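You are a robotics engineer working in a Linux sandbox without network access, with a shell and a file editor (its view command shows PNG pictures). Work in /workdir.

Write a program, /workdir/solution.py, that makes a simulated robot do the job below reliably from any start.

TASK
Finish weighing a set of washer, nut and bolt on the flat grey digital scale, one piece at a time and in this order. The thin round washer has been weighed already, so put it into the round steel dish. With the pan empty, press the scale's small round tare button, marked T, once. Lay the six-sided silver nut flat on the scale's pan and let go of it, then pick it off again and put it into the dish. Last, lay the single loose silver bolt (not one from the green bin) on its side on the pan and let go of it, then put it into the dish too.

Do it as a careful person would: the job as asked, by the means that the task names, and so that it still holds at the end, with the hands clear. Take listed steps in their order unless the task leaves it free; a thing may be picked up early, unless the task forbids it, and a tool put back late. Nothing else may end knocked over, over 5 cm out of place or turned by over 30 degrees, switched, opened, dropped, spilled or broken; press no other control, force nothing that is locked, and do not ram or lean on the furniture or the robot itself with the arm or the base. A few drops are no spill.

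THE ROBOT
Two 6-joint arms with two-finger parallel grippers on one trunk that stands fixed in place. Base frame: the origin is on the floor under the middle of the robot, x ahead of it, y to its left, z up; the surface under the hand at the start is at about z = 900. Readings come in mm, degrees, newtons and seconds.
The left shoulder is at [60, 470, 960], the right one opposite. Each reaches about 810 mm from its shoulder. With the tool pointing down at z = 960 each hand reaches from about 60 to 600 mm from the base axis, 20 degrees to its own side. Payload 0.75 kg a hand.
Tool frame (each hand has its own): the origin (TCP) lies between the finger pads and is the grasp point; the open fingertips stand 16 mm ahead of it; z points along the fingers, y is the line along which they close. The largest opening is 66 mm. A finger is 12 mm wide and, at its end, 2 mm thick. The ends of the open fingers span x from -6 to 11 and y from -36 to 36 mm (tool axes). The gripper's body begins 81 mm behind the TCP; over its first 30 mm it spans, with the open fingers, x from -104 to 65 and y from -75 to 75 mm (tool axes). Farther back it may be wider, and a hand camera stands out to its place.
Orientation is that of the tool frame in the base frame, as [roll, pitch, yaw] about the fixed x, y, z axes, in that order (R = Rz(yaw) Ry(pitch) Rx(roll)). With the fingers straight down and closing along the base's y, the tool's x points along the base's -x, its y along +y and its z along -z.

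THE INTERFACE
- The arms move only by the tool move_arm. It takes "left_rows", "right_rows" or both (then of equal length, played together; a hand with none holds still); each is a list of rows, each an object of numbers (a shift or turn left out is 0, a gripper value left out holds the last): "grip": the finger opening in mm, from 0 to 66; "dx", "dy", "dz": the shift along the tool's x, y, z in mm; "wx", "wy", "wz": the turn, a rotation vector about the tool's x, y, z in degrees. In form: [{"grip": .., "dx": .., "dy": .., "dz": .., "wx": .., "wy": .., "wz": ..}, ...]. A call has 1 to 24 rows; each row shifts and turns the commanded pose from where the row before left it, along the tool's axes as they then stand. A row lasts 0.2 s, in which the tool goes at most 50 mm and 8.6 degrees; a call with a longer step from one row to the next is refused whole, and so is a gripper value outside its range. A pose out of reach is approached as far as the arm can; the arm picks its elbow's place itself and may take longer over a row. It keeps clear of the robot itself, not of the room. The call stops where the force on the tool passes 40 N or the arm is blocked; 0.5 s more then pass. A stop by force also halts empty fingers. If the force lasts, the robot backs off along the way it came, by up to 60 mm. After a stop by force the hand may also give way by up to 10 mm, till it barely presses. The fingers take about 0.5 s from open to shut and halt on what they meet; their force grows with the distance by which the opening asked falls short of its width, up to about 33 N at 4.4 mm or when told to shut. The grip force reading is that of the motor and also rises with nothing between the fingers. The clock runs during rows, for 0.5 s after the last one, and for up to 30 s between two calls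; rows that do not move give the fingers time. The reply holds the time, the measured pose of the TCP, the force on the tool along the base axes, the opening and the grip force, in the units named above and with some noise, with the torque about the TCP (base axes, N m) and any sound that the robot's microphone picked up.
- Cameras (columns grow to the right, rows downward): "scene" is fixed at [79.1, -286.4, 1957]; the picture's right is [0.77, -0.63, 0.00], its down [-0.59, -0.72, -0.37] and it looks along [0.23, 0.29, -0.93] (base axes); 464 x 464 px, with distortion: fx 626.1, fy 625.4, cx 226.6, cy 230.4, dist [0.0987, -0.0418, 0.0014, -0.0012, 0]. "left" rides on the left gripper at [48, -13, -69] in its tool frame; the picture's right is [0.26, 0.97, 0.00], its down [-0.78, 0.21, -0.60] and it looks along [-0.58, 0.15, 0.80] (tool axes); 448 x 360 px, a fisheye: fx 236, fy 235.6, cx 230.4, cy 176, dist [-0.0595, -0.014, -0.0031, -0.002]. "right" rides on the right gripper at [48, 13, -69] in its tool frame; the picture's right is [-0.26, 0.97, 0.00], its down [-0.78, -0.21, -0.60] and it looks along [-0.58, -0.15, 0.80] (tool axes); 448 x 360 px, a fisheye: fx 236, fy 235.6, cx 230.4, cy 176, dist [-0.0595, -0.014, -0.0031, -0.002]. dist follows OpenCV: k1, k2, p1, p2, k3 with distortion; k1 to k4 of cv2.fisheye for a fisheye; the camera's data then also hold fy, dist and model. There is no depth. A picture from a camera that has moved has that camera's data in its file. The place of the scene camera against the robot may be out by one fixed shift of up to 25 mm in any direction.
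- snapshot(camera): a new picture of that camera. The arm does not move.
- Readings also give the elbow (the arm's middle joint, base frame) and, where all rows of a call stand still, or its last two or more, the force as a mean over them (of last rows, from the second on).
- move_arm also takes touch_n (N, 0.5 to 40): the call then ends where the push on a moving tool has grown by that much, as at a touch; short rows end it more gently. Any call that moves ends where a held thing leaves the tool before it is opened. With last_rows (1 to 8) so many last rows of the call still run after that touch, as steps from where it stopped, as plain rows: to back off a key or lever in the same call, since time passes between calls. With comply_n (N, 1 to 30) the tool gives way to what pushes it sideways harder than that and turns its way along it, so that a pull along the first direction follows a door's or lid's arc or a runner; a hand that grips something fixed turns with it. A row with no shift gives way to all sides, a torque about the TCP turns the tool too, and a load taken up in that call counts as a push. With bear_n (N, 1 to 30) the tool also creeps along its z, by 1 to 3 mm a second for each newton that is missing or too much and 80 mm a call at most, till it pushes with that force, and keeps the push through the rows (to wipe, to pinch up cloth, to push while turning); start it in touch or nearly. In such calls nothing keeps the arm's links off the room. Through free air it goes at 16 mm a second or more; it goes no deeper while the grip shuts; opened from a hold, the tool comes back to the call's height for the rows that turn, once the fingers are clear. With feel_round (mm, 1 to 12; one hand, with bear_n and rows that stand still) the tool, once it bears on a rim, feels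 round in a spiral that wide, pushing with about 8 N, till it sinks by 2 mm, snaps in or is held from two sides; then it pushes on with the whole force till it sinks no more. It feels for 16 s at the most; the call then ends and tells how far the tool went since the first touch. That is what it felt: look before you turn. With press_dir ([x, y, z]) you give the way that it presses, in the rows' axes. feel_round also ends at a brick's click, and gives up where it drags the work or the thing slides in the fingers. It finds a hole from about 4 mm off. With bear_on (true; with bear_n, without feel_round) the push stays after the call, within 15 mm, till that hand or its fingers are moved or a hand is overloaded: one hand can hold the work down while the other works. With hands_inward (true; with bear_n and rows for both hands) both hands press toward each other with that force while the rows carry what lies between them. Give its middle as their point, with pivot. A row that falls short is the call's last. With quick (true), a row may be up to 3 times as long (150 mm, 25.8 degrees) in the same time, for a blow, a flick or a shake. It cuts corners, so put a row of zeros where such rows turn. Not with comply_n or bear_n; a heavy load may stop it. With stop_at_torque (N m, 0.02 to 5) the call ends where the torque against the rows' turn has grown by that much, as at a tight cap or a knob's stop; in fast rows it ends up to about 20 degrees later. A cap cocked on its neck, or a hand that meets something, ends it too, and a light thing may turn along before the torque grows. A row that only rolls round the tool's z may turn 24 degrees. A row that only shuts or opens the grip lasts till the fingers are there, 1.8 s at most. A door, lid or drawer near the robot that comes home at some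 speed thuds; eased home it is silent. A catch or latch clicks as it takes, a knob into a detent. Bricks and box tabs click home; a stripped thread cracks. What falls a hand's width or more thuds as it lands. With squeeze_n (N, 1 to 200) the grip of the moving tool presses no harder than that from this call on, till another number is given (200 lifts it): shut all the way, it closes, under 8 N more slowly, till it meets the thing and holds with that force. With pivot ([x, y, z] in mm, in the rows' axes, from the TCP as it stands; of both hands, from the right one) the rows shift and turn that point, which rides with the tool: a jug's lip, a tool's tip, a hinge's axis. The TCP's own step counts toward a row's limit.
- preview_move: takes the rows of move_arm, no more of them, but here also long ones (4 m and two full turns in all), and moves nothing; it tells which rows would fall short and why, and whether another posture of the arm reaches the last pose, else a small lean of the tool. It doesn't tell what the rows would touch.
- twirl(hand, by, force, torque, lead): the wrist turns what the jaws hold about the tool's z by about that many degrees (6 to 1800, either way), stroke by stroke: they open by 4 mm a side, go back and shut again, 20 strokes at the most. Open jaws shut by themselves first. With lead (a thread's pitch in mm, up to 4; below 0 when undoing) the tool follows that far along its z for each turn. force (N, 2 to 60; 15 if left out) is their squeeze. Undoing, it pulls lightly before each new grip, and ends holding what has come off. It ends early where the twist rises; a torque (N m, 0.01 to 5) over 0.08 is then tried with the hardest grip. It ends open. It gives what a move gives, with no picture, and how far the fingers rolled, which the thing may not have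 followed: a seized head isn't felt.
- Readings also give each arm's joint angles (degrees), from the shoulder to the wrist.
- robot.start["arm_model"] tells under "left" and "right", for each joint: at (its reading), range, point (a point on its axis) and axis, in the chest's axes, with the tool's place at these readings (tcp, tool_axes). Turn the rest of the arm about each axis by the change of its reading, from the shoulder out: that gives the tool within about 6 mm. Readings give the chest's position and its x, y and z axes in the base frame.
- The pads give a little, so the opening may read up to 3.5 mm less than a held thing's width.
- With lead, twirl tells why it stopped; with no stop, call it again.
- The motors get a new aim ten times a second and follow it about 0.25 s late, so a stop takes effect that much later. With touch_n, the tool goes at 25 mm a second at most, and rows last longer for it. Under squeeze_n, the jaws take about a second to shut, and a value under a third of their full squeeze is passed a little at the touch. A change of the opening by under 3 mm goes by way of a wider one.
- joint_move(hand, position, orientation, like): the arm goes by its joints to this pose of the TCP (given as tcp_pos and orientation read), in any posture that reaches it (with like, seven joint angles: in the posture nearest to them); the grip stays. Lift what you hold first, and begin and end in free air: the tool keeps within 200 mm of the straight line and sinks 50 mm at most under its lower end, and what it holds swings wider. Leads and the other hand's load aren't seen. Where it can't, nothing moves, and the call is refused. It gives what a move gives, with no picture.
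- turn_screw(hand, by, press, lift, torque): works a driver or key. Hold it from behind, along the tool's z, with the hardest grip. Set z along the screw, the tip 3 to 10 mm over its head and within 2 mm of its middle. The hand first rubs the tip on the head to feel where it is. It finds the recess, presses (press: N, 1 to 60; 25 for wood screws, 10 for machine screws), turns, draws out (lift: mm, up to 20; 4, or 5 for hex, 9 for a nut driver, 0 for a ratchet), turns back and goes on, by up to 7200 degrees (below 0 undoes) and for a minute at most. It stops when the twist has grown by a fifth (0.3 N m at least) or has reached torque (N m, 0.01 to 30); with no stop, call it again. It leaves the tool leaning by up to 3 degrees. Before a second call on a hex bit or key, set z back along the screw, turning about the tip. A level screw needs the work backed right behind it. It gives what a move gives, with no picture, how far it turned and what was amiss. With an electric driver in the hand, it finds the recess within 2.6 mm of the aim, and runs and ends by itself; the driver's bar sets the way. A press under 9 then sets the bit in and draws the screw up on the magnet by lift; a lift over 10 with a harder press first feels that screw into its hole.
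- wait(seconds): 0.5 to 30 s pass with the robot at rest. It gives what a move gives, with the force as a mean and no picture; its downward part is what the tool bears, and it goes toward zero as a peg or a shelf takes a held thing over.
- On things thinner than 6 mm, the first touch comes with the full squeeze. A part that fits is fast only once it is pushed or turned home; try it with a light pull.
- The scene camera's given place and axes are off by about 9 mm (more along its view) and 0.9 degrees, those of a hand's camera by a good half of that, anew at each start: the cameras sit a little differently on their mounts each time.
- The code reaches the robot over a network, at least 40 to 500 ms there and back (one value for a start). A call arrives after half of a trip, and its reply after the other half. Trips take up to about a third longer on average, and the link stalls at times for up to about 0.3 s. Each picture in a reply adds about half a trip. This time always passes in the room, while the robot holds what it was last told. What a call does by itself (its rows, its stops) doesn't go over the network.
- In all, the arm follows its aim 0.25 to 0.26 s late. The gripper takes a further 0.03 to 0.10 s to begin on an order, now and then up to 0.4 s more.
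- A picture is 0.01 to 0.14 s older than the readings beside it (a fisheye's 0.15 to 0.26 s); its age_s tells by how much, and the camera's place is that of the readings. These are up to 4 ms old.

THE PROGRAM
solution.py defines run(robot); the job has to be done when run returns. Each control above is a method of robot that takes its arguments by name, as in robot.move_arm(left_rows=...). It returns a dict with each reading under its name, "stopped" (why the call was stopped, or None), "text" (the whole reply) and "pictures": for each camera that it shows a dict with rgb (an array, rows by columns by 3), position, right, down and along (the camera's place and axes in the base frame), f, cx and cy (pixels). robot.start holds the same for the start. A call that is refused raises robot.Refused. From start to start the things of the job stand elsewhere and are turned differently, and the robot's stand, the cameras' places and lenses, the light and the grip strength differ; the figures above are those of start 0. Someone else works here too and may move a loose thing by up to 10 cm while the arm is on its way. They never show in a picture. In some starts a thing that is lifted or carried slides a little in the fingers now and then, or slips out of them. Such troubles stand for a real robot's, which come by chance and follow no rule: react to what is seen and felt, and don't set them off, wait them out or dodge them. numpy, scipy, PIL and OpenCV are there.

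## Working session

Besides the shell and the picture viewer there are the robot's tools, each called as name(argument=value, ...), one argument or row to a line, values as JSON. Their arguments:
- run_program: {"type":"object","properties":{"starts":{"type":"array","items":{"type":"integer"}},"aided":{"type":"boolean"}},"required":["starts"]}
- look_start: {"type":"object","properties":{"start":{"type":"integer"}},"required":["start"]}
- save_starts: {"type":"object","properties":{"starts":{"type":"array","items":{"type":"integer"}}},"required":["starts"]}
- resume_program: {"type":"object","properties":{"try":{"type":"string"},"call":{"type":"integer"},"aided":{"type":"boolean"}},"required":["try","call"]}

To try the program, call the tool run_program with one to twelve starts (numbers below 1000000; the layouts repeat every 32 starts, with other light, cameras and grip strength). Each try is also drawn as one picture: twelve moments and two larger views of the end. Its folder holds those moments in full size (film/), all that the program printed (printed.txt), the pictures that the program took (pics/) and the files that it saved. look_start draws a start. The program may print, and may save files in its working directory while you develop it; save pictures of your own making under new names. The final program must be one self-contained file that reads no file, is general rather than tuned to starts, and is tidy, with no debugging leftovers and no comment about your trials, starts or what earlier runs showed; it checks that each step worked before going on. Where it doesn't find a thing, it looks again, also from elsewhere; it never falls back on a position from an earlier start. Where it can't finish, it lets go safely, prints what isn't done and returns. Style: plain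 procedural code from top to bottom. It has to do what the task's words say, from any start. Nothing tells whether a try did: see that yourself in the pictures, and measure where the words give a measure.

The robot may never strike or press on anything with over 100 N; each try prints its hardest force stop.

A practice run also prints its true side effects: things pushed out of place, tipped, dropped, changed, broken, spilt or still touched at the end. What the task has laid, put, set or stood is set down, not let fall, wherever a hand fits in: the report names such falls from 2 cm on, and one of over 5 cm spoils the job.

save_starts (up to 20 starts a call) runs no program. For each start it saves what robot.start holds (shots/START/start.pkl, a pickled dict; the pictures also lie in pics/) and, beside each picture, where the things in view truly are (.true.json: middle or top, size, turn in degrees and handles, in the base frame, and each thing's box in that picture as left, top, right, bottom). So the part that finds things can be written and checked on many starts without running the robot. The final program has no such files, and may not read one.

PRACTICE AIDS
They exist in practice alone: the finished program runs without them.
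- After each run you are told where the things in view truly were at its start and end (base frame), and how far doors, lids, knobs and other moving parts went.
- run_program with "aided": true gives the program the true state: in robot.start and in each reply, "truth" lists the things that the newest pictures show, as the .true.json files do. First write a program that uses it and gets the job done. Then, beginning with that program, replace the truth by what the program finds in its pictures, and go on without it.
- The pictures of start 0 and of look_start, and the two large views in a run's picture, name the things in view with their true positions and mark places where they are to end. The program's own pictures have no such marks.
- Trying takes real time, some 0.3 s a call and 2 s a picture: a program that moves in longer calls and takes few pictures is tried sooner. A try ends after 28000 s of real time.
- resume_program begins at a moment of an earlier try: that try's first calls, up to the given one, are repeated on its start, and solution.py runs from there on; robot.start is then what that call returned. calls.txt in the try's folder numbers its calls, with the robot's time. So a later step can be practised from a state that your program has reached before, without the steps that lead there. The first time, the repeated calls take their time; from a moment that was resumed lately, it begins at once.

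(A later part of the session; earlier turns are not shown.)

```bash
cd /workdir; python3 -c "
import cv2,numpy as np
ims=[cv2.resize(cv2.imread(f'shots/{i}/pics/000_{c}.png'),None,fx=1.6,fy=1.6,interpolation=cv2.INTER_CUBIC) for i,c in [(2,'left'),(2,'right'),(9,'left'),(9,'right')]]
cv2.imwrite(f'tmp/h0.png',np.vstack([np.hstack(ims[:2]),np.hstack(ims[2:])]))
"; python3 - <<'E'
import json,pickle,glob,os,numpy as np,cv2
from scipy.spatial.transform import Rotation as Ro
def proj(c,P):
    P=np.atleast_2d(P)-c['position']; R=np.array([c['right'],c['down'],c['along']]); Q=P@R.T
    if c['model']=='fisheye':
        r=np.hypot(Q[:,0],Q[:,1]); th=np.arctan2(r,Q[:,2]); k=c['dist']; td=th*(1+k[0]*th**2+k[1]*th**4+k[2]*th**6+k[3]*th**8)
        return np.c_[c['cx']+c['f']*td*Q[:,0]/r,c['cy']+c['fy']*td*Q[:,1]/r]
for i in range(16):
    d=pickle.load(open(f'/workdir/shots/{i}/start.pkl','rb'))
    for h in ['left','right']:
        c=d['pictures'][h]; out=[]
        R=Ro.from_euler('xyz',d[h+'_orientation'],degrees=True).as_matrix()
        pos=R.T@(c['position']-d[h+'_tcp_pos']); al=R.T@c['along']
        for t in json.load(open(f'/workdir/shots/{i}/pics/000_{h}.true.json'))['things']:
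            if t['name'] in('washer','nut','digital scale tare button') and 'box' in t:
                b=t['box']; out.append((t['name'][:6],np.round(np.array([b[0]+b[2],b[1]+b[3]])/2-proj(c,t['centre'])[0],1).tolist()))
        print(i,h,pos.round(1),al.round(3),c['cx'],c['cy'],c['dist'][0],out)
E
```

```text
0 left [ 47.3 -13.3 -69.4] [-0.576  0.153  0.803] 230.4 176.0 -0.0595 [('digita', [9.8, 19.1])]
0 right [ 47.9  11.7 -68.9] [-0.575 -0.152  0.804] 230.4 176.0 -0.0595 []
1 left [ 47.8 -12.1 -69.8] [-0.577  0.153  0.802] 230.4 176.0 -0.0595 [('washer', [0.7, -1.9]), ('digita', [-0.1, 0.0]), ('nut', [4.6, -2.3])]
1 right [ 46.9  12.4 -69.1] [-0.576 -0.153  0.803] 230.4 176.0 -0.0595 [('nut', [1.7, -3.3])]
2 left [ 48.  -12.3 -69.2] [-0.575  0.152  0.804] 230.4 176.0 -0.0595 [('washer', [-4.5, -3.5]), ('digita', [-4.3, -4.8]), ('nut', [-5.8, -1.1])]
2 right [ 46.9  12.4 -68.5] [-0.576 -0.153  0.803] 230.4 176.0 -0.0595 [('nut', [0.5, 5.1])]
3 left [ 47.8 -13.3 -69.6] [-0.576  0.152  0.803] 230.4 176.0 -0.0595 [('nut', [0.8, -7.9])]
3 right [ 48.9  12.2 -68.6] [-0.577 -0.153  0.802] 230.4 176.0 -0.0595 [('digita', [-2.3, 8.6]), ('nut', [4.4, -1.3])]
4 left [ 47.8 -12.  -69.7] [-0.576  0.153  0.803] 230.4 176.0 -0.0595 [('digita', [2.8, 9.7]), ('nut', [16.2, -13.1])]
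4 right [ 47.   12.6 -68.7] [-0.576 -0.152  0.803] 230.4 176.0 -0.0595 [('digita', [13.5, -7.6]), ('nut', [12.9, -9.7])]
5 left [ 47.3 -12.4 -69.8] [-0.578  0.154  0.802] 230.4 176.0 -0.0595 [('digita', [9.3, -11.2]), ('nut', [10.2, -13.8])]
5 right [ 47.5  12.5 -69. ] [-0.579 -0.152  0.801] 230.4 176.0 -0.0595 [('washer', [4.4, 12.7]), ('nut', [3.3, 14.0])]
6 left [ 47.5 -12.4 -69.4] [-0.577  0.152  0.803] 230.4 176.0 -0.0595 [('digita', [7.9, 10.2]), ('nut', [5.8, 7.9])]
6 right [ 46.7  12.6 -68.6] [-0.576 -0.154  0.803] 230.4 176.0 -0.0595 [('washer', [-9.9, 0.5]), ('nut', [-9.8, -0.7])]
7 left [ 47.4 -12.5 -69.3] [-0.576  0.153  0.803] 230.4 176.0 -0.0595 [('washer', [-2.9, -7.2]), ('digita', [-0.9, -7.7]), ('nut', [-3.8, -11.2])]
7 right [ 47.6  12.2 -68.9] [-0.577 -0.153  0.802] 230.4 176.0 -0.0595 [('washer', [1.7, 1.6]), ('nut', [3.8, -0.8])]
8 left [ 47.9 -12.4 -69.3] [-0.577  0.152  0.802] 230.4 176.0 -0.0595 []
8 right [ 48.   13.2 -68.8] [-0.577 -0.153  0.802] 230.4 176.0 -0.0595 [('nut', [-0.0, 16.1])]
9 left [ 48.3 -12.6 -69.5] [-0.577  0.154  0.802] 230.4 176.0 -0.0595 [('washer', [-1.1, 7.3]), ('digita', [-5.2, 1.5]), ('nut', [-12.1, 8.1])]
9 right [ 48.   13.5 -68.8] [-0.577 -0.152  0.803] 230.4 176.0 -0.0595 [('washer', [-2.3, 14.0]), ('nut', [4.5, 11.2])]
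10 left [ 48.3 -12.  -69.5] [-0.577  0.153  0.802] 230.4 176.0 -0.0595 [('digita', [10.1, -1.0]), ('nut', [5.8, -0.9])]
10 right [ 47.3  13.2 -68.9] [-0.578 -0.152  0.802] 230.4 176.0 -0.0595 [('digita', [-8.2, -8.2]), ('nut', [-10.0, 6.0])]
11 left [ 48.2 -12.2 -69.4] [-0.576  0.151  0.803] 230.4 176.0 -0.0595 [('nut', [-6.5, -3.7])]
11 right [ 47.7  12.7 -69.1] [-0.577 -0.152  0.803] 230.4 176.0 -0.0595 [('washer', [-2.6, 1.2]), ('digita', [-3.0, 1.1]), ('nut', [-5.1, 17.4])]
12 left [ 47.5 -12.8 -69.6] [-0.576  0.153  0.803] 230.4 176.0 -0.0595 [('digita', [-1.5, 6.6]), ('nut', [-1.9, 5.5])]
12 right [ 48.1  11.5 -68.8] [-0.576 -0.152  0.803] 230.4 176.0 -0.0595 [('washer', [-10.8, -4.8]), ('nut', [-6.7, -12.2])]
13 left [ 47.8 -13.1 -69.6] [-0.576  0.152  0.803] 230.4 176.0 -0.0595 [('digita', [7.7, -10.0]), ('nut', [4.4, -4.2])]
13 right [ 48.9  12.7 -69. ] [-0.576 -0.152  0.803] 230.4 176.0 -0.0595 [('washer', [-6.6, -5.8]), ('nut', [-8.4, 2.8])]
14 left [ 47.8 -13.1 -69.5] [-0.577  0.152  0.802] 230.4 176.0 -0.0595 [('nut', [-5.3, 11.0])]
14 right [ 48.8  12.2 -68.9] [-0.576 -0.153  0.803] 230.4 176.0 -0.0595 [('nut', [-4.2, 1.1])]
15 left [ 47.2 -13.  -69.6] [-0.577  0.153  0.802] 230.4 176.0 -0.0595 [('digita', [7.5, 1.8])]
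15 right [ 48.4  12.2 -68.8] [-0.577 -0.152  0.802] 230.4 176.0 -0.0595 [('nut', [11.3, -3.0])]
```

View /workdir/tmp/h0.png

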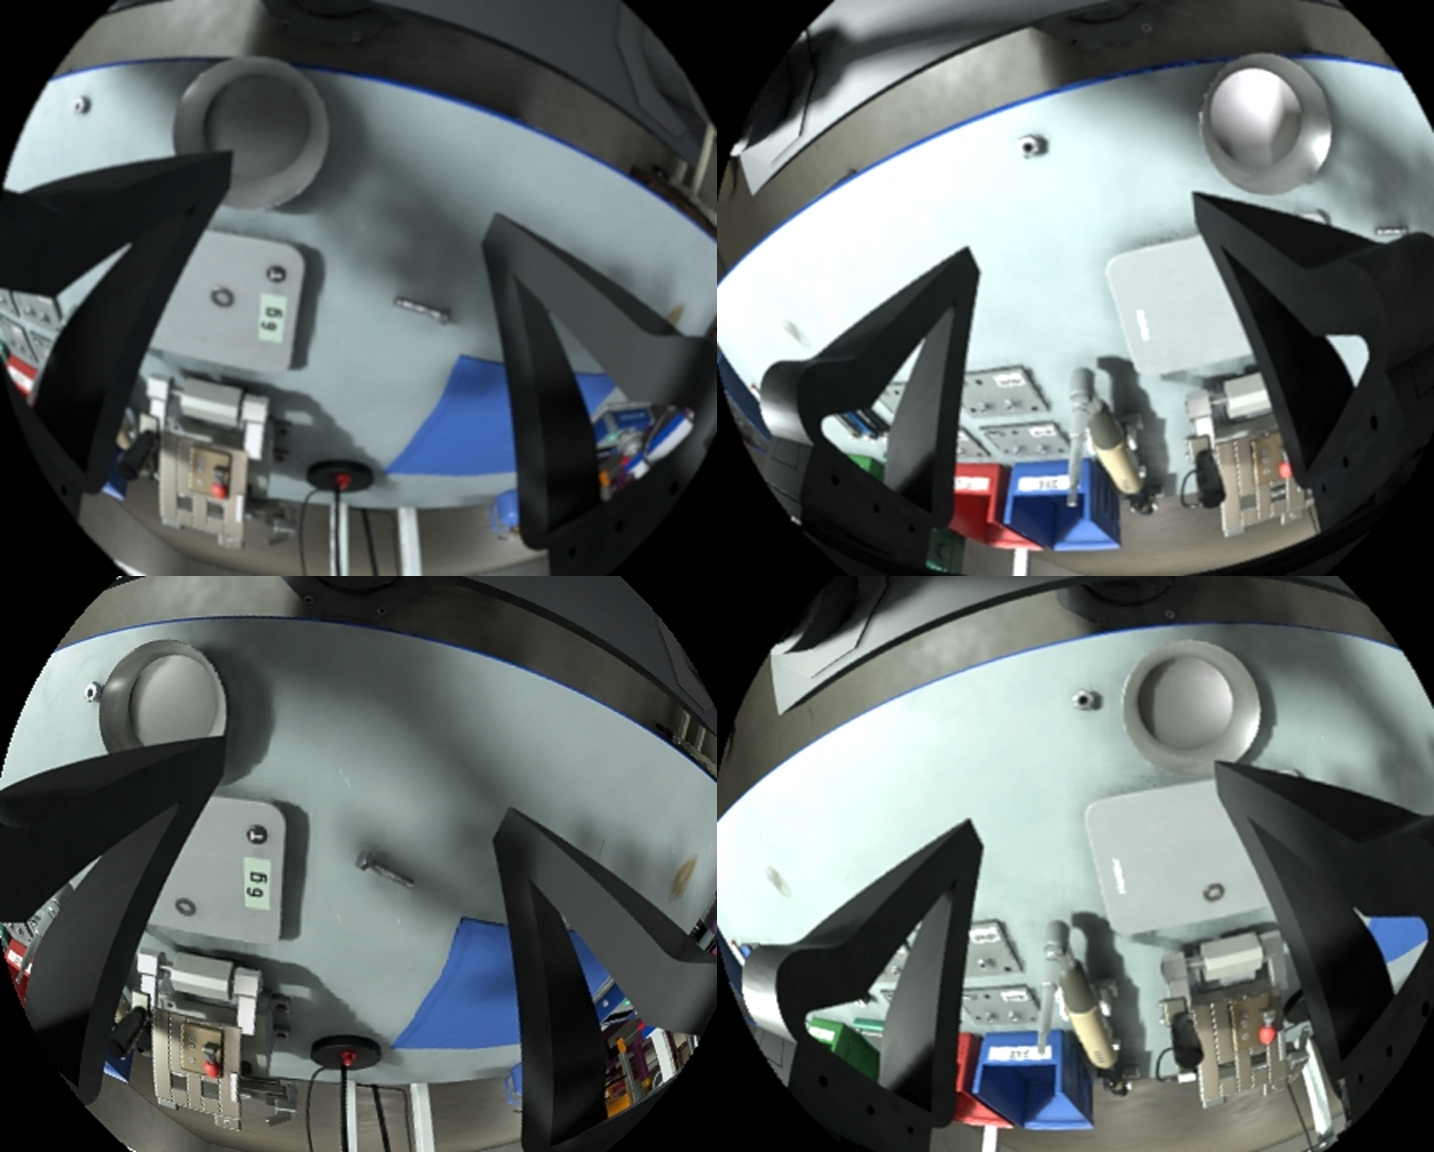

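```bash
cd /workdir; mkdir -p dev; cat > dev/lib0.py <<'E'
import pickle, time
import numpy as np, cv2
from scipy.spatial.transform import Rotation as Ro
LOG=[]
def rot(r,h): return Ro.from_euler('xyz',r[h+'_orientation'],degrees=True).as_matrix()
def pos(r,h): return np.array(r[h+'_tcp_pos'],float)
def log(tag,r,**k):
    d={a:b for a,b in r.items()}
    d['pictures']={c:dict(p) for c,p in (r.get('pictures') or {}).items()} if k.pop('pics',False) else {}
    LOG.append((tag,d,k))
def dump(): pickle.dump(LOG,open('log.pkl','wb'))
def frame(head,lean):
    """head: heading (deg) the fingers lean to; lean from vertical"""
    return (Ro.from_euler('z',head,degrees=True)*Ro.from_euler('y',-lean,degrees=True)).as_matrix()@np.diag([-1.,1,-1])
def rows_to(p0,R0,p1,R1,step=40,turn=7,**k):
    w=Ro.from_matrix(R0.T@R1).as_rotvec(); n=int(max(1,np.ceil(np.linalg.norm(p1-p0)/step),np.ceil(np.degrees(np.linalg.norm(w))/turn)))
    rows=[];R=R0
    for i in range(n):
        d=R.T@(p1-p0)/n; ww=np.degrees(w)/n
        rows.append(dict(dx=d[0],dy=d[1],dz=d[2],wx=ww[0],wy=ww[1],wz=ww[2],**k)); R=R@Ro.from_rotvec(w/n).as_matrix()
    return [{a:float(b) for a,b in r.items()} for r in rows]
def truth(r,n):
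    for t in r['truth']:
        if t['name']==n: return t
E
cat dev/lib0.py > solution.py; cat >> solution.py <<'E'
def run(robot):
    r=robot.start; h='right'
    print(r.keys()); print(type(r.get('truth')))
    p,R=pos(r,h),rot(r,h)
    t=time.time()
    r=robot.move_arm(right_rows=[{}]); print(time.time()-t, r.keys(), type(r['pictures']), list(r['pictures'])); print(r['text'])
    for i in range(3):
        r=robot.move_arm(right_rows=[{}]); print(r['time'],pos(r,h)-p)
    for d in [dict(dz=20),dict(dz=-20),dict(dz=2),dict(dz=2),dict(dz=2),dict(dz=2),dict(dz=2),dict(dz=-2),dict(dz=-2),dict(dz=-2),dict(dz=-2),dict(dz=-2),dict(dx=2),dict(dx=2),dict(dx=2),dict(dx=2),dict(dx=-2),dict(dx=-2),dict(dx=-2),dict(dx=-2),dict(dy=2),dict(dy=2),dict(dy=2),dict(dy=2),dict(dy=-2),dict(dy=-2),dict(dy=-2),dict(dy=-2)]:
        t=time.time()
        r=robot.move_arm(right_rows=[d]); print(d,round(time.time()-t,2),r['time'],(pos(r,h)-p).round(1),r['right_orientation'],r['right_ft_force'])
    t=time.time(); s=robot.snapshot(camera='right'); print(time.time()-t,s.keys(),s['text'])
    s=robot.preview_move(right_rows=[dict(dx=-500)]); print(s)
    s=robot.wait(seconds=1); print(s)
E
```

```text
(no output)
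```

run_program(
  starts=[2],
  aided=true,
)

```text
start 2: the program ran to its end; ended at 32 s after 35 calls; force stops 0; side effects: none; picture: runs/002_start2/film.png
truly, at the start (base frame, mm): washer middle [463.0, 36.0, 919.0], turned -26.0 degrees; steel parts dish middle [304.0, 49.0, 915.0], turned 171.0 degrees; digital scale tare button middle [425.0, 86.0, 919.0], slid to -0.0 (shut 0.0, open 2.0); nut middle [286.0, -140.0, 904.0], turned 32.0 degrees; digital scale pan top [480.0, -18.0, 918.0], turned 180.0 degrees; bolt middle [445.0, 227.0, 909.0], turned -98.0 degrees; beige nutrunner bit middle [531.0, -169.0, 1003.0], turned to 0.0 degrees (shut 0.0, open 360.0); digital scale middle [480.0, 0.0, 909.0], turned 180.0 degrees; work bench fixture clamp middle [637.0, 3.0, 1013.0], turned to 31.0 degrees (shut 0.0, open 95.0); latch plate left screw middle [585.0, -280.0, 915.0], turned to 0.0 degrees (shut 0.0, open 1080.0); latch plate middle [571.0, -300.0, 906.0], turned 0.0 degrees; latch plate right screw middle [585.0, -320.0, 915.0], turned to 0.0 degrees (shut 0.0, open 1080.0)
truly, at the end (base frame, mm): washer middle [463.0, 36.0, 919.0], turned -26.0 degrees; steel parts dish middle [304.0, 49.0, 915.0], turned 171.0 degrees; digital scale tare button middle [425.0, 86.0, 919.0], slid to -0.0 (shut 0.0, open 2.0); nut middle [286.0, -140.0, 904.0], turned 32.0 degrees; digital scale pan top [480.0, -18.0, 918.0], turned 180.0 degrees; bolt middle [445.0, 227.0, 909.0], turned -98.0 degrees; beige nutrunner bit middle [531.0, -169.0, 1003.0], turned to 0.0 degrees (shut 0.0, open 360.0); digital scale middle [480.0, 0.0, 909.0], turned 180.0 degrees; work bench fixture clamp middle [637.0, 3.0, 1013.0],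 turned to 31.0 degrees (shut 0.0, open 95.0); latch plate left screw middle [585.0, -280.0, 915.0], turned to 0.0 degrees (shut 0.0, open 1080.0); latch plate middle [571.0, -300.0, 906.0], turned 0.0 degrees; latch plate right screw middle [585.0, -320.0, 915.0], turned to 0.0 degrees (shut 0.0, open 1080.0)
truly, parts that move: digital scale tare button slides from 0 (shut) to 2 (open) mm: -0 at the start, -0 to -0 on the way, -0 at the end; beige nutrunner bit turns from 0 (shut) to 360 (open) degrees: 0 at the start, 0 to 0 on the way, 0 at the end; work bench fixture clamp turns from 0 (shut) to 95 (open) degrees: 31 at the start, 31 to 31 on the way, 31 at the end; latch plate left screw turns from 0 (shut) to 1080 (open) degrees: 0 at the start, 0 to 0 on the way, 0 at the end; latch plate right screw turns from 0 (shut) to 1080 (open) degrees: 0 at the start, 0 to 0 on the way, 0 at the end
, 'left_elbow': [119.2, 367.8, 1239.8], 'right_tcp_pos': [277.0, -86.0, 1109.2], 'right_orientation': [-178.5, -0.8, 179.9], 'right_ft_force': [9.2, 17.5, 11.7], 'right_mean force': [9.87, 18.71, 11.63], 'right_moment': [-0.31, 0.2, 0.0], 'right_opening': 66.1, 'right_finger_force': 0.1, 'right_joint angles': [60.5, 20.5, 0.0, 52.4, 0.0, 108.9, 60.6], 'right_elbow': [141.2, -329.0, 1219.1], 'chest position': [0.0, 0.2, 959.9], 'chest axes': [[1.0, 0.0, 0.0], [0.0, 1.0, 0.0], [0.0, 0.0, 1.0]], 'truth': [{'name': 'washer', 'centre': [463.0, 36.0, 919.0], 'size': [24.0, 24.0, 3.0], 'yaw': -26.0, 'tilt': 0, 'foot_top_z': [918.0, 921.0]}, {'name': 'steel parts dish', 'centre': [304.0, 49.0, 915.0], 'size': [120.0, 117.0, 29.0], 'yaw': 171.0, 'tilt': 0, 'foot_top_z': [900.0, 929.0]}, {'name': 'digital scale tare button', 'centre': [425.0, 86.0, 919.0], 'handles': [[425.0, 86.0,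 921.0]], 'moves': 'slides', 'axis': [0.0, 0.0, -1.0], 'now': -0.0, 'shut_open': [0.0, 2.0]}, {'name': 'nut', 'centre': [286.0, -140.0, 904.0], 'size': [19.0, 16.0, 8.0], 'yaw': 32.0, 'tilt': 0, 'foot_top_z': [900.0, 908.0]}, {'name': 'digital scale pan', 'top': [480.0, -18.0, 918.0], 'size': [146.0, 140.0], 'yaw': 180.0}, {'name': 'bolt', 'centre': [445.0, 227.0, 909.0], 'size': [58.0, 20.0, 17.0], 'yaw': -98.0, 'tilt': 0, 'foot_top_z': [900.0, 917.0]}, {'name': 'beige nutrunner bit', 'centre': [531.0, -169.0, 1003.0], 'moves': 'turns', 'axis': [0.0, -0.05, 1.0], 'pivot': [531.0, -166.0, 940.0], 'now': 0.0, 'shut_open': [0.0, 360.0]}, {'name': 'digital scale', 'centre': [480.0, 0.0, 909.0], 'size': [170.0, 220.0, 18.0], 'yaw': 180.0, 'tilt': 0, 'foot_top_z': [900.0, 918.0]}, {'name': 'work bench fixture clamp', 'centre': [637.0, 3.0, 1013.0], 'handles': [[607.0, -49.0, 1044.0]], 'moves': 'turns', 'axis': [0.0, -1.0, 0.0], 'pivot': [608.0, -53.0, 942.0], 'now': 31.0, 'shut_open': [0.0, 95.0]}, {'name': 'latch plate left screw', 'centre': [585.0, -280.0, 915.0], 'handles': [[585.0, -280.0, 915.0]], 'moves': 'turns', 'axis': [0.0, 0.0, -1.0], 'pivot': [585.0, -280.0, 907.0], 'now': 0.0, 'shut_open': [0.0, 1080.0]}, {'name': 'latch plate', 'centre': [571.0, -300.0, 906.0], 'size': [94.0, 122.0, 12.0], 'yaw': 0.0, 'tilt': 0, 'foot_top_z': [900.0, 912.0]}, {'name': 'latch plate right screw', 'centre': [585.0, -320.0, 915.0], 'handles': [[585.0, -320.0, 915.0]], 'moves': 'turns', 'axis': [0.0, 0.0, -1.0], 'pivot': [585.0, -320.0, 907.0], 'now': 0.0, 'shut_open': [0.0, 1080.0]}], 'pictures': {}}
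```

```bash
cd /workdir; ls -R runs/002_start2 | head -30; cut -c1-900 runs/002_start2/printed.txt | head -90; head -5 runs/002_start2/calls.txt
```

```text
runs/002_start2:
calls.txt
film
film.png
pics
printed.txt
solution.py

runs/002_start2/film:
00_0s.png
01_6s.png
02_6s.png
03_11s.png
04_11s.png
05_17s.png
06_17s.png
07_22s.png
08_22s.png
09_28s.png
10_28s.png
11_32s.png

runs/002_start2/pics:
000_left.json
000_left.png
000_right.json
000_right.png
000_scene.json
000_scene.png
038_right.json
dict_keys(['stopped', 'text', 'time', 'left_tcp_pos', 'left_orientation', 'left_ft_force', 'left_moment', 'left_opening', 'left_finger_force', 'left_joint angles', 'left_elbow', 'right_tcp_pos', 'right_orientation', 'right_ft_force', 'right_moment', 'right_opening', 'right_finger_force', 'right_joint angles', 'right_elbow', 'chest position', 'chest axes', 'truth', 'pictures', 'arm_model'])
<class 'list'>
0.5914947986602783 dict_keys(['stopped', 'text', 'time', 'left_tcp_pos', 'left_orientation', 'left_ft_force', 'left_mean force', 'left_moment', 'left_opening', 'left_finger_force', 'left_joint angles', 'left_elbow', 'right_tcp_pos', 'right_orientation', 'right_ft_force', 'right_mean force', 'right_moment', 'right_opening', 'right_finger_force', 'right_joint angles', 'right_elbow', "right joints allow a turn about the tool's z of", 'chest position', 'chest axes', 'truth', 'pictures']) <class 'dict'> []
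time: 0.9
left_tcp_pos: [265.0, 118.9, 1115.1]
left_orientation: [179.3, -0.4, 180.0]
left_ft_force: [-6.4, 10.4, -9.3]
left_mean force: [-5.52, 9.7, -9.16]
left_moment: [-0.3, -0.16, -0.02]
left_opening: 66.0
left_finger_force: 0.0
left_joint angles: [59.7, 11.5, 0.0, 64.4, 0.0, 104.9, 59.7]
left_elbow: [119.2, 367.8, 1239.8]
right_tcp_pos: [276.2, -88.9, 1114.9]
right_orientation: [-179.3, -0.4, 180.0]
right_ft_force: [-1.9, -3.0, -2.9]
right_mean force: [-1.38, -2.34, -3.0]
right_moment: [0.37, -0.12, 0.01]
right_opening: 66.1
right_finger_force: 0.0
right_joint angles: [60.4, 19.3, 0.0, 53.1, 0.1, 108.5, 60.4]
right_elbow: [135.2, -333.5, 1225.7]
right joints allow a turn about the tool's z of: [110.0, -230.0]
chest position: [0.0, 0.2, 959.9]
chest axes: [[1.0, 0.0, 0.0], [0.0, 1.0, 0.0], [0.0, 0.0, 1.0]]
1.8 [0. 0. 0.]
2.7 [0.  0.  0.1]
3.6 [ 0.  -0.1  0.1]
{'dz': 20} 0.57 4.6 [  1.4   2.4 -28. ] [-178.1, -1.1, 180.0] [12.4, 22.2, 11.0]
{'dz': -20} 0.59 5.5 [-0.1 -0.7 -3.9] [-178.9, -0.6, 180.0] [-7.3, -13.2, -12.6]
{'dz': 2} 0.74 6.4 [-0.4 -0.8 -2.7] [-179.0, -0.6, -180.0] [-3.9, -6.7, -5.5]
{'dz': 2} 0.76 7.3 [-0.1  0.1 -2.7] [-179.2, -0.5, -180.0] [5.8, 9.4, 9.5]
{'dz': 2} 0.58 8.2 [ 0.5  0.6 -6.3] [-179.1, -0.5, -180.0] [7.0, 14.1, 11.1]
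{'dz': 2} 0.5 9.1 [ 0.5  0.9 -8.1] [-179.0, -0.6, 180.0] [8.1, 14.7, 11.2]
{'dz': 2} 0.55 10.1 [  0.7   1.4 -11.5] [-178.9, -0.6, -180.0] [8.6, 14.5, 11.2]
{'dz': -2} 0.64 11.1 [  0.7   1.3 -11.6] [-178.9, -0.6, -180.0] [3.9, 6.1, 2.0]
{'dz': -2} 0.84 12.0 [  0.    0.4 -11.3] [-178.7, -0.7, 180.0] [-4.7, -9.5, -11.2]
{'dz': -2} 0.56 12.9 [-0.1  0.  -9.9] [-178.6, -0.8, -180.0] [-7.4, -11.2, -12.9]
{'dz': -2} 0.6 13.8 [ 0.1 -0.1 -5.4] [-179.0, -0.6, -180.0] [-7.9, -14.4, -13.5]
{'dz': -2} 0.72 14.7 [-0.3 -0.8 -1.6] [-179.1, -0.5, -180.0] [-9.9, -16.4, -13.9]
{'dx': 2} 0.66 15.6 [-0.7 -0.6 -1.3] [-179.1, -0.5, -180.0] [-5.4, -11.6, -10.9]
{'dx': 2} 0.54 16.5 [-2.1  0.2 -1.3] [-179.1, -0.5, -180.0] [4.4, 7.4, 5.4]
{'dx': 2} 0.86 17.4 [-4.3  1.3 -2. ] [-179.0, -0.5, -180.0] [9.3, 15.1, 11.9]
{'dx': 2} 1.09 18.3 [-6.1  1.5 -4. ] [-178.7, -0.7, -180.0] [10.6, 17.6, 12.6]
{'dx': -2} 0.85 19.2 [-6.2  1.5 -4.2] [-178.7, -0.7, -180.0] [4.8, 9.7, 5.9]
{'dx': -2} 0.85 20.2 [-5.6  1.2 -4.1] [-178.7, -0.7, -180.0] [2.3, 5.3, 2.1]
{'dx': -2} 0.79 21.1 [-3.1 -0.2 -4.1] [-178.7, -0.7, -180.0] [-6.4, -9.7, -11.2]
{'dx': -2} 0.63 22.1 [-1.5 -0.3 -1.4] [-179.1, -0.5, 179.9] [-10.1, -17.2, -14.2]
{'dy': 2} 1.08 23.0 [-1.2  0.   3.1] [-179.5, -0.2, 179.9] [-12.1, -20.3, -15.3]
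{'dy': 2} 0.82 23.9 [0.  2.2 2.2] [-179.5, -0.3, 179.9] [-11.9, -21.5, -16.3]
{'dy': 2} 0.87 24.8 [-0.1  3.1  2.1] [-179.5, -0.3, -180.0] [-11.4, -21.4, -16.9]
{'dy': 2} 0.68 25.7 [0.1 5.5 2.4] [-179.6, -0.2, -180.0] [-11.2, -21.5, -16.9]
{'dy': -2} 0.69 26.6 [0.1 5.6 2.5] [-179.6, -0.2, -180.0] [-4.5, -8.6, -6.1]
{'dy': -2} 0.54 27.5 [0.1 5.4 1.8] [-179.5, -0.3, -180.0] [6.5, 10.9, 10.6]
{'dy': -2} 0.85 28.5 [ 0.3  4.  -2.4] [-178.8, -0.6, 179.9] [8.5, 16.8, 12.3]
{'dy': -2} 0.57 29.4 [ 0.8  3.1 -5.5] [-178.5, -0.8, 179.9] [10.4, 20.3, 13.0]
1.1783337593078613 dict_keys(['stopped', 'text', 'taken', 'truth', 'pictures']) taken
{'stopped': None, 'text': 'right hand would fall short: row 1 (row 1: joint 5 at its end (1 is at the shoulder); short by 409.0 mm and 0.0 degrees; no clear posture reaches the last pose from here)', 'right hand would fall short': 'row 1 (row 1: joint 5 at its end (1 is at the shoulder); short by 409.0 mm and 0.0 degrees; no clear posture reaches the last pose from here)', 'truth': [{'name': 'washer', 'centre': [463.0, 36.0, 919.0], 'size': [24.0, 24.0, 3.0], 'yaw': -26.0, 'tilt': 0, 'foot_top_z': [918.0, 921.0]}, {'name': 'steel parts dish', 'centre': [304.0, 49.0, 915.0], 'size': [120.0, 117.0, 29.0], 'yaw': 171.0, 'tilt': 0, 'foot_top_z': [900.0, 929.0]}, {'name': 'digital scale tare button', 'centre': [425.0, 86.0, 919.0], 'handles': [[425.0, 86.0, 921.0]], 'moves': 'slides', 'axis': [0.0, 0.0, -1.0], 'now': -0.0, 'shut_open': [0.0, 2.0]}, {'name': 'nut', 'centre': [286.0, -140.0, 90
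{'stopped': None, 'text': 'time: 31.6\nleft_tcp_pos: [265.1, 118.6, 1115.2]\nleft_orientation: [179.3, -0.3, 180.0]\nleft_ft_force: [-0.8, -0.4, -0.3]\nleft_mean force: [-0.31, 0.41, -0.36]\nleft_moment: [0.0, 0.05, 0.01]\nleft_opening: 66.0\nleft_finger_force: 0.0\nleft_joint angles: [59.7, 11.6, 0.0, 64.3, 0.0, 104.9, 59.7]\nleft_elbow: [119.2, 367.8, 1239.8]\nright_tcp_pos: [277.0, -86.0, 1109.2]\nright_orientation: [-178.5, -0.8, 179.9]\nright_ft_force: [9.2, 17.5, 11.7]\nright_mean force: [9.87, 18.71, 11.63]\nright_moment: [-0.31, 0.2, 0.0]\nright_opening: 66.1\nright_finger_force: 0.1\nright_joint angles: [60.5, 20.5, 0.0, 52.4, 0.0, 108.9, 60.6]\nright_elbow: [141.2, -329.0, 1219.1]\nchest position: [0.0, 0.2, 959.9]\nchest axes: [[1.0, 0.0, 0.0], [0.0, 1.0, 0.0], [0.0, 0.0, 1.0]]', 'time': 31.6, 'left_tcp_pos': [265.1, 118.6, 1115.2], 'left_orientation': [179.3, -0.3, 180.0], 'l
1 0.9 s move_arm
2 1.8 s move_arm
3 2.7 s move_arm
4 3.6 s move_arm
5 4.6 s move_arm
```

```bash
cd /workdir; cat >> dev/lib0.py <<'E'
SH={'left':np.array([60.,470,960]),'right':np.array([60.,-470,960])}
CMD={}
LAST={}
def go(robot,h,p,R,step=40,turn=7,grip=None,**k):
    if h not in CMD: CMD[h]=(pos(robot.start,h)+[0,0,4],frame(0,0))
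    rows=rows_to(*CMD[h],np.array(p,float),R,step,turn)
    if grip is not None:
        for x in rows: x['grip']=grip
    for i in range(0,len(rows),24):
        r=robot.move_arm(**{h+'_rows':rows[i:i+24]},**k)
        if r['stopped']: print('STOP',r['stopped'])
    CMD[h]=(np.array(p,float),R); LAST['r']=r
    return r
def shot(robot,cam,tag,**k):
    s=robot.snapshot(camera=cam); r=dict(LAST['r']); r['pictures']=s['pictures']; r['truth']=s.get('truth'); log(tag,r,pics=True,cmd=dict(CMD),**k); return s['pictures'][cam]
def heading(h,p): return np.degrees(np.arctan2(p[1]-SH[h][1],p[0]-SH[h][0]))
E
cat dev/lib0.py > solution.py; cat >> solution.py <<'E'
def run(robot):
    r=robot.start; log('start',r,pics=True)
    S=np.array(truth(r,'digital scale')['centre'])
    park={'left':[300,480,1130],'right':[300,-480,1130]}
    for h in park: go(robot,h,park[h],frame(0,0))
    shot(robot,'scene','scene')
    for h in ['right','left']:
        for (dx,dy,z,dh,lean,g) in [(-60,0,1090,0,20,66),(-60,0,1030,0,20,66),(-60,0,980,0,20,66),(-60,0,1030,0,20,40),(-60,0,1030,0,20,20),(-60,0,1030,0,20,0),(-60,40,1000,0,25,66),(-60,-40,1000,0,25,66),(-20,0,1000,0,30,66),(-20,0,960,0,30,66),(-20,0,1000,25,30,66),(-20,0,1000,-25,30,66),(-100,0,1000,0,10,66),(-100,0,1080,0,10,66),(-140,0,1080,0,0,66)]:
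            p=np.array([S[0]+dx,S[1]+dy,z]); R=frame(heading(h,p)+dh,lean)
            r=go(robot,h,p,R,grip=g); r=LAST['r']=robot.wait(seconds=0.5)
            print(h,p,(pos(r,h)-p).round(1),np.degrees(Ro.from_matrix(rot(r,h)@R.T).as_rotvec()).round(1),r[h+'_joint angles'],r[h+'_opening'])
            shot(robot,h,h)
            if g==0: shot(robot,'scene','scene')
        go(robot,h,park[h],frame(0,0))
    dump()
E
```

```text
(no output)
```

run_program(
  starts=[2],
  aided=true,
)

```text
start 2: the program ran to its end; ended at 102 s after 97 calls; force stops 0; side effects: none; picture: runs/003_start2/film.png
truly, at the start (base frame, mm): washer middle [463.0, 36.0, 919.0], turned -26.0 degrees; steel parts dish middle [304.0, 49.0, 915.0], turned 171.0 degrees; digital scale tare button middle [425.0, 86.0, 919.0], slid to -0.0 (shut 0.0, open 2.0); nut middle [286.0, -140.0, 904.0], turned 32.0 degrees; digital scale pan top [480.0, -18.0, 918.0], turned 180.0 degrees; bolt middle [445.0, 227.0, 909.0], turned -98.0 degrees; beige nutrunner bit middle [531.0, -169.0, 1003.0], turned to 0.0 degrees (shut 0.0, open 360.0); digital scale middle [480.0, 0.0, 909.0], turned 180.0 degrees; work bench fixture clamp middle [637.0, 3.0, 1013.0], turned to 31.0 degrees (shut 0.0, open 95.0); latch plate left screw middle [585.0, -280.0, 915.0], turned to 0.0 degrees (shut 0.0, open 1080.0); latch plate middle [571.0, -300.0, 906.0], turned 0.0 degrees; latch plate right screw middle [585.0, -320.0, 915.0], turned to 0.0 degrees (shut 0.0, open 1080.0)
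truly, at the end (base frame, mm): washer middle [463.0, 36.0, 919.0], turned -26.0 degrees; steel parts dish middle [304.0, 49.0, 915.0], turned 171.0 degrees; digital scale tare button middle [425.0, 86.0, 919.0], slid to -0.0 (shut 0.0, open 2.0); nut middle [286.0, -140.0, 904.0], turned 32.0 degrees; digital scale pan top [480.0, -18.0, 918.0], turned 180.0 degrees; bolt middle [445.0, 227.0, 909.0], turned -98.0 degrees; latch plate middle [576.0, -450.0, 906.0], turned 0.0 degrees; latch plate right screw middle [590.0, -470.0, 915.0], turned to 0.0 degrees (shut 0.0, open 1080.0); latch plate left screw middle [590.0, -430.0, 915.0], turned to 0.0 degrees (shut 0.0, open 1080.0); latch plate middle [571.0, -300.0, 906.0], turned 0.0 degrees; link arm middle [617.0, -570.0, 907.0], turned 0.0 degrees; latch plate left screw middle [585.0, -280.0, 915.0], turned to 0.0 degrees (shut 0.0, open 1080.0); link arm middle [617.0, -625.0, 907.0], turned 0.0 degrees; black link arm bush middle [660.0, -570.0, 920.0], slid to 0.0 (shut 0.0, open 10.0); beige nutrunner bit middle [531.0, -169.0, 1003.0], turned to 0.0 degrees (shut 0.0, open 360.0); link arm middle [617.0, -680.0, 907.0], turned 0.0 degrees
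truly, parts that move: digital scale tare button slides from 0 (shut) to 2 (open) mm: -0 at the start, -0 to -0 on the way, -0 at the end; beige nutrunner bit turns from 0 (shut) to 360 (open) degrees: 0 at the start, 0 to 0 on the way, 0 at the end; work bench fixture clamp turns from 0 (shut) to 95 (open) degrees: 31 at the start, 31 to 31 on the way, 31 at the end; latch plate left screw turns from 0 (shut) to 1080 (open) degrees: 0 at the start, 0 to 0 on the way, 0 at the end; latch plate right screw turns from 0 (shut) to 1080 (open) degrees: 0 at the start, 0 to 0 on the way, 0 at the end; tester on key slides from 0 (shut) to 2 (open) mm: -0 at the start, -0 to -0 on the way, -0 at the end; tester zero key slides from 0 (shut) to 2 (open) mm: -0 at the start, -0 to -0 on the way, -0 at the end; latch plate right screw turns from 0 (shut) to 1080 (open) degrees: 0 at the start, 0 to 0 on the way, 0 at the end
4.   -2.9] [-0.9  1.  -1.2] [54.3, 38.0, 0.0, 48.2, -0.1, 70.2, 0.7] 66.0
right [ 420.  -40. 1000.] [ -4.7  -9.3 -17.3] [-1.9  1.9 -0.9] [49.9, 24.3, 0.0, 73.6, -0.1, 59.9, 0.8] 66.0
right [ 460.    0. 1000.] [ -5.8 -12.2  -2.7] [-0.7  1.1 -1. ] [49.3, 31.6, 0.0, 60.6, 0.0, 59.0, 0.7] 66.0
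right [460.   0. 960.] [ -5.  -11.1   1.5] [-0.2  0.8 -1. ] [49.3, 32.5, 0.0, 66.2, 0.1, 52.1, 0.6] 66.0
right [ 460.    0. 1000.] [ -5.9 -12.5  -3.6] [-0.7  0.8 -0.9] [44.6, 34.2, 0.0, 56.6, 15.8, 64.5, -32.7] 66.0
right [ 460.    0. 1000.] [ -4.1 -14.3  -3.4] [-0.5  0.9 -1.1] [53.7, 34.3, 0.0, 56.3, -15.7, 64.7, 33.8] 66.0
right [ 380.    0. 1000.] [ -2.7 -12.5  -1.7] [-0.6  0.5 -1.3] [55.3, 36.4, 0.0, 48.0, 0.0, 86.4, 0.8] 66.0
right [ 380.    0. 1080.] [ -2.3 -12.  -16.1] [-0.5  0.5 -1.3] [55.3, 46.5, 0.0, 16.1, 0.0, 108.1, 0.8] 66.0
right [ 340.    0. 1080.] [ 34.6 -12.7 -16.8] [ 7.2 -4.5 -4.6] [55.4, 48.1, 0.0, 13.0, 0.1, 110.4, 0.8] 66.0
left [ 420.    0. 1090.] [-2.4 11.5 -3.1] [0.7 0.8 1.5] [52.1, 45.3, 0.0, 15.3, -0.1, 100.5, 0.9] 66.0
left [ 420.    0. 1030.] [ -2.1  11.  -22.2] [2.2 1.9 1.4] [52.1, 36.1, 0.0, 47.8, -0.1, 79.0, 1.0] 66.0
left [420.   0. 980.] [ -4.   12.2 -22.6] [2.2 1.9 1.3] [52.2, 35.3, 0.0, 58.9, -0.2, 68.7, 1.0] 66.0
left [ 420.    0. 1030.] [ -4.3  11.4 -18.2] [1.7 1.6 1. ] [52.2, 35.1, 0.0, 49.0, 0.0, 78.3, 0.6] 39.8
left [ 420.    0. 1030.] [ -3.7  11.6 -17.7] [1.7 1.4 1. ] [52.2, 35.1, 0.0, 48.9, -0.1, 78.3, 0.6] 19.9
left [ 420.    0. 1030.] [ -4.   11.4 -17.4] [1.6 1.5 1. ] [52.2, 35.0, 0.0, 48.9, 0.0, 78.2, 0.6] 0.1
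left [ 420.   40. 1000.] [ -5.3   9.7 -19.2] [2.1 1.9 0.9] [49.9, 24.3, 0.0, 74.0, -0.3, 59.6, 0.9] 66.2
left [ 420.  -40. 1000.] [-3.3 13.6 -6.3] [0.7 0.7 1.1] [54.3, 37.7, 0.0, 49.4, -0.2, 68.9, 0.7] 66.2
left [ 460.    0. 1000.] [ -3.6  11.7 -23.9] [1.8 2.  1. ] [49.2, 33.5, 0.0, 60.9, 0.0, 58.3, 0.6] 66.2
left [460.   0. 960.] [ -4.   12.3 -12.8] [1.1 1.4 1. ] [49.1, 33.5, 0.0, 66.9, 0.0, 51.3, 0.6] 66.2
left [ 460.    0. 1000.] [-4.1 14.8 -5.5] [0.5 1.  1.2] [53.6, 34.3, 0.0, 56.7, -15.7, 64.5, 34.0] 66.2
left [ 460.    0. 1000.] [-5.9 13.3 -5.2] [0.5 0.9 1. ] [44.5, 34.0, 0.0, 57.3, 16.1, 63.9, -32.9] 66.2
left [ 380.    0. 1000.] [-5.  13.3 -4.5] [0.5 0.9 0.9] [55.3, 35.9, 0.0, 49.3, 0.4, 85.7, 0.4] 66.2
left [ 380.    0. 1080.] [ -3.9  11.1 -16.2] [0.4 0.8 0.9] [55.3, 46.9, 0.0, 15.3, 0.4, 108.6, 0.5] 66.2
left [ 340.    0. 1080.] [ 32.2  11.4 -15.2] [-7.4 -4.3  4.3] [55.6, 48.0, 0.0, 13.0, 0.4, 110.5, 0.8] 66.2
```

```bash
cd /workdir; head -12 runs/003_start2/printed.txt; ls runs/003_start2; cat > dev/view.py <<'E'
import pickle,sys,cv2,numpy as np
def load(run): return pickle.load(open(f'/workdir/runs/{run}/log.pkl','rb'))
def sheet(ims,name,cols=3,scale=1.0):
    ims=[cv2.resize(np.ascontiguousarray(i),None,fx=scale,fy=scale,interpolation=cv2.INTER_CUBIC) for i in ims]
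    H=max(i.shape[0] for i in ims);W=max(i.shape[1] for i in ims)
    rows=(len(ims)+cols-1)//cols; out=np.zeros((rows*H,cols*W,3),np.uint8)
    for k,i in enumerate(ims):
        if i.ndim==2: i=np.dstack([i]*3)
        out[k//cols*H:k//cols*H+i.shape[0],k%cols*W:k%cols*W+i.shape[1]]=i
    cv2.imwrite(f'/workdir/tmp/{name}.png',out[...,::-1])
E
cd dev; python3 -c "
from view import *
L=load('003_start2')
ims=[e[1]['pictures']['right']['rgb'] for e in L if e[0]=='right']
sheet([ims[i] for i in [0,1,2,3,4,5,8,9,12]],'a',3,1.1)
"
```

```text
right [ 420.    0. 1090.] [ -1.6 -11.9  -2.2] [-0.5  0.8 -1.5] [52.0, 45.9, 0.0, 13.9, 0.0, 101.1, 1.0] 66.1
right [ 420.    0. 1030.] [ -1.9 -10.6 -22.3] [-2.2  2.  -1.4] [52.1, 36.4, 0.0, 47.4, 0.0, 79.2, 0.9] 66.1
right [420.   0. 980.] [ -3.3 -12.  -23. ] [-2.2  2.  -1.3] [52.1, 35.6, 0.0, 58.5, 0.0, 69.0, 0.8] 66.1
right [ 420.    0. 1030.] [ -3.1 -11.8 -19.4] [-1.8  1.7 -1.3] [52.1, 35.5, 0.0, 48.5, -0.1, 78.6, 0.9] 39.9
right [ 420.    0. 1030.] [ -3.5 -11.1 -18.3] [-1.8  1.6 -1. ] [52.2, 35.4, 0.0, 48.4, -0.1, 78.6, 0.6] 20.1
right [ 420.    0. 1030.] [ -3.2 -11.  -17.2] [-1.8  1.5 -1. ] [52.2, 35.4, 0.0, 48.3, -0.1, 78.6, 0.6] 0.0
right [ 420.   40. 1000.] [ -3.3 -14.   -2.9] [-0.9  1.  -1.2] [54.3, 38.0, 0.0, 48.2, -0.1, 70.2, 0.7] 66.0
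right [ 420.  -40. 1000.] [ -4.7  -9.3 -17.3] [-1.9  1.9 -0.9] [49.9, 24.3, 0.0, 73.6, -0.1, 59.9, 0.8] 66.0
right [ 460.    0. 1000.] [ -5.8 -12.2  -2.7] [-0.7  1.1 -1. ] [49.3, 31.6, 0.0, 60.6, 0.0, 59.0, 0.7] 66.0
right [460.   0. 960.] [ -5.  -11.1   1.5] [-0.2  0.8 -1. ] [49.3, 32.5, 0.0, 66.2, 0.1, 52.1, 0.6] 66.0
right [ 460.    0. 1000.] [ -5.9 -12.5  -3.6] [-0.7  0.8 -0.9] [44.6, 34.2, 0.0, 56.6, 15.8, 64.5, -32.7] 66.0
right [ 460.    0. 1000.] [ -4.1 -14.3  -3.4] [-0.5  0.9 -1.1] [53.7, 34.3, 0.0, 56.3, -15.7, 64.7, 33.8] 66.0
calls.txt
film
film.png
log.pkl
pics
printed.txt
solution.py
```

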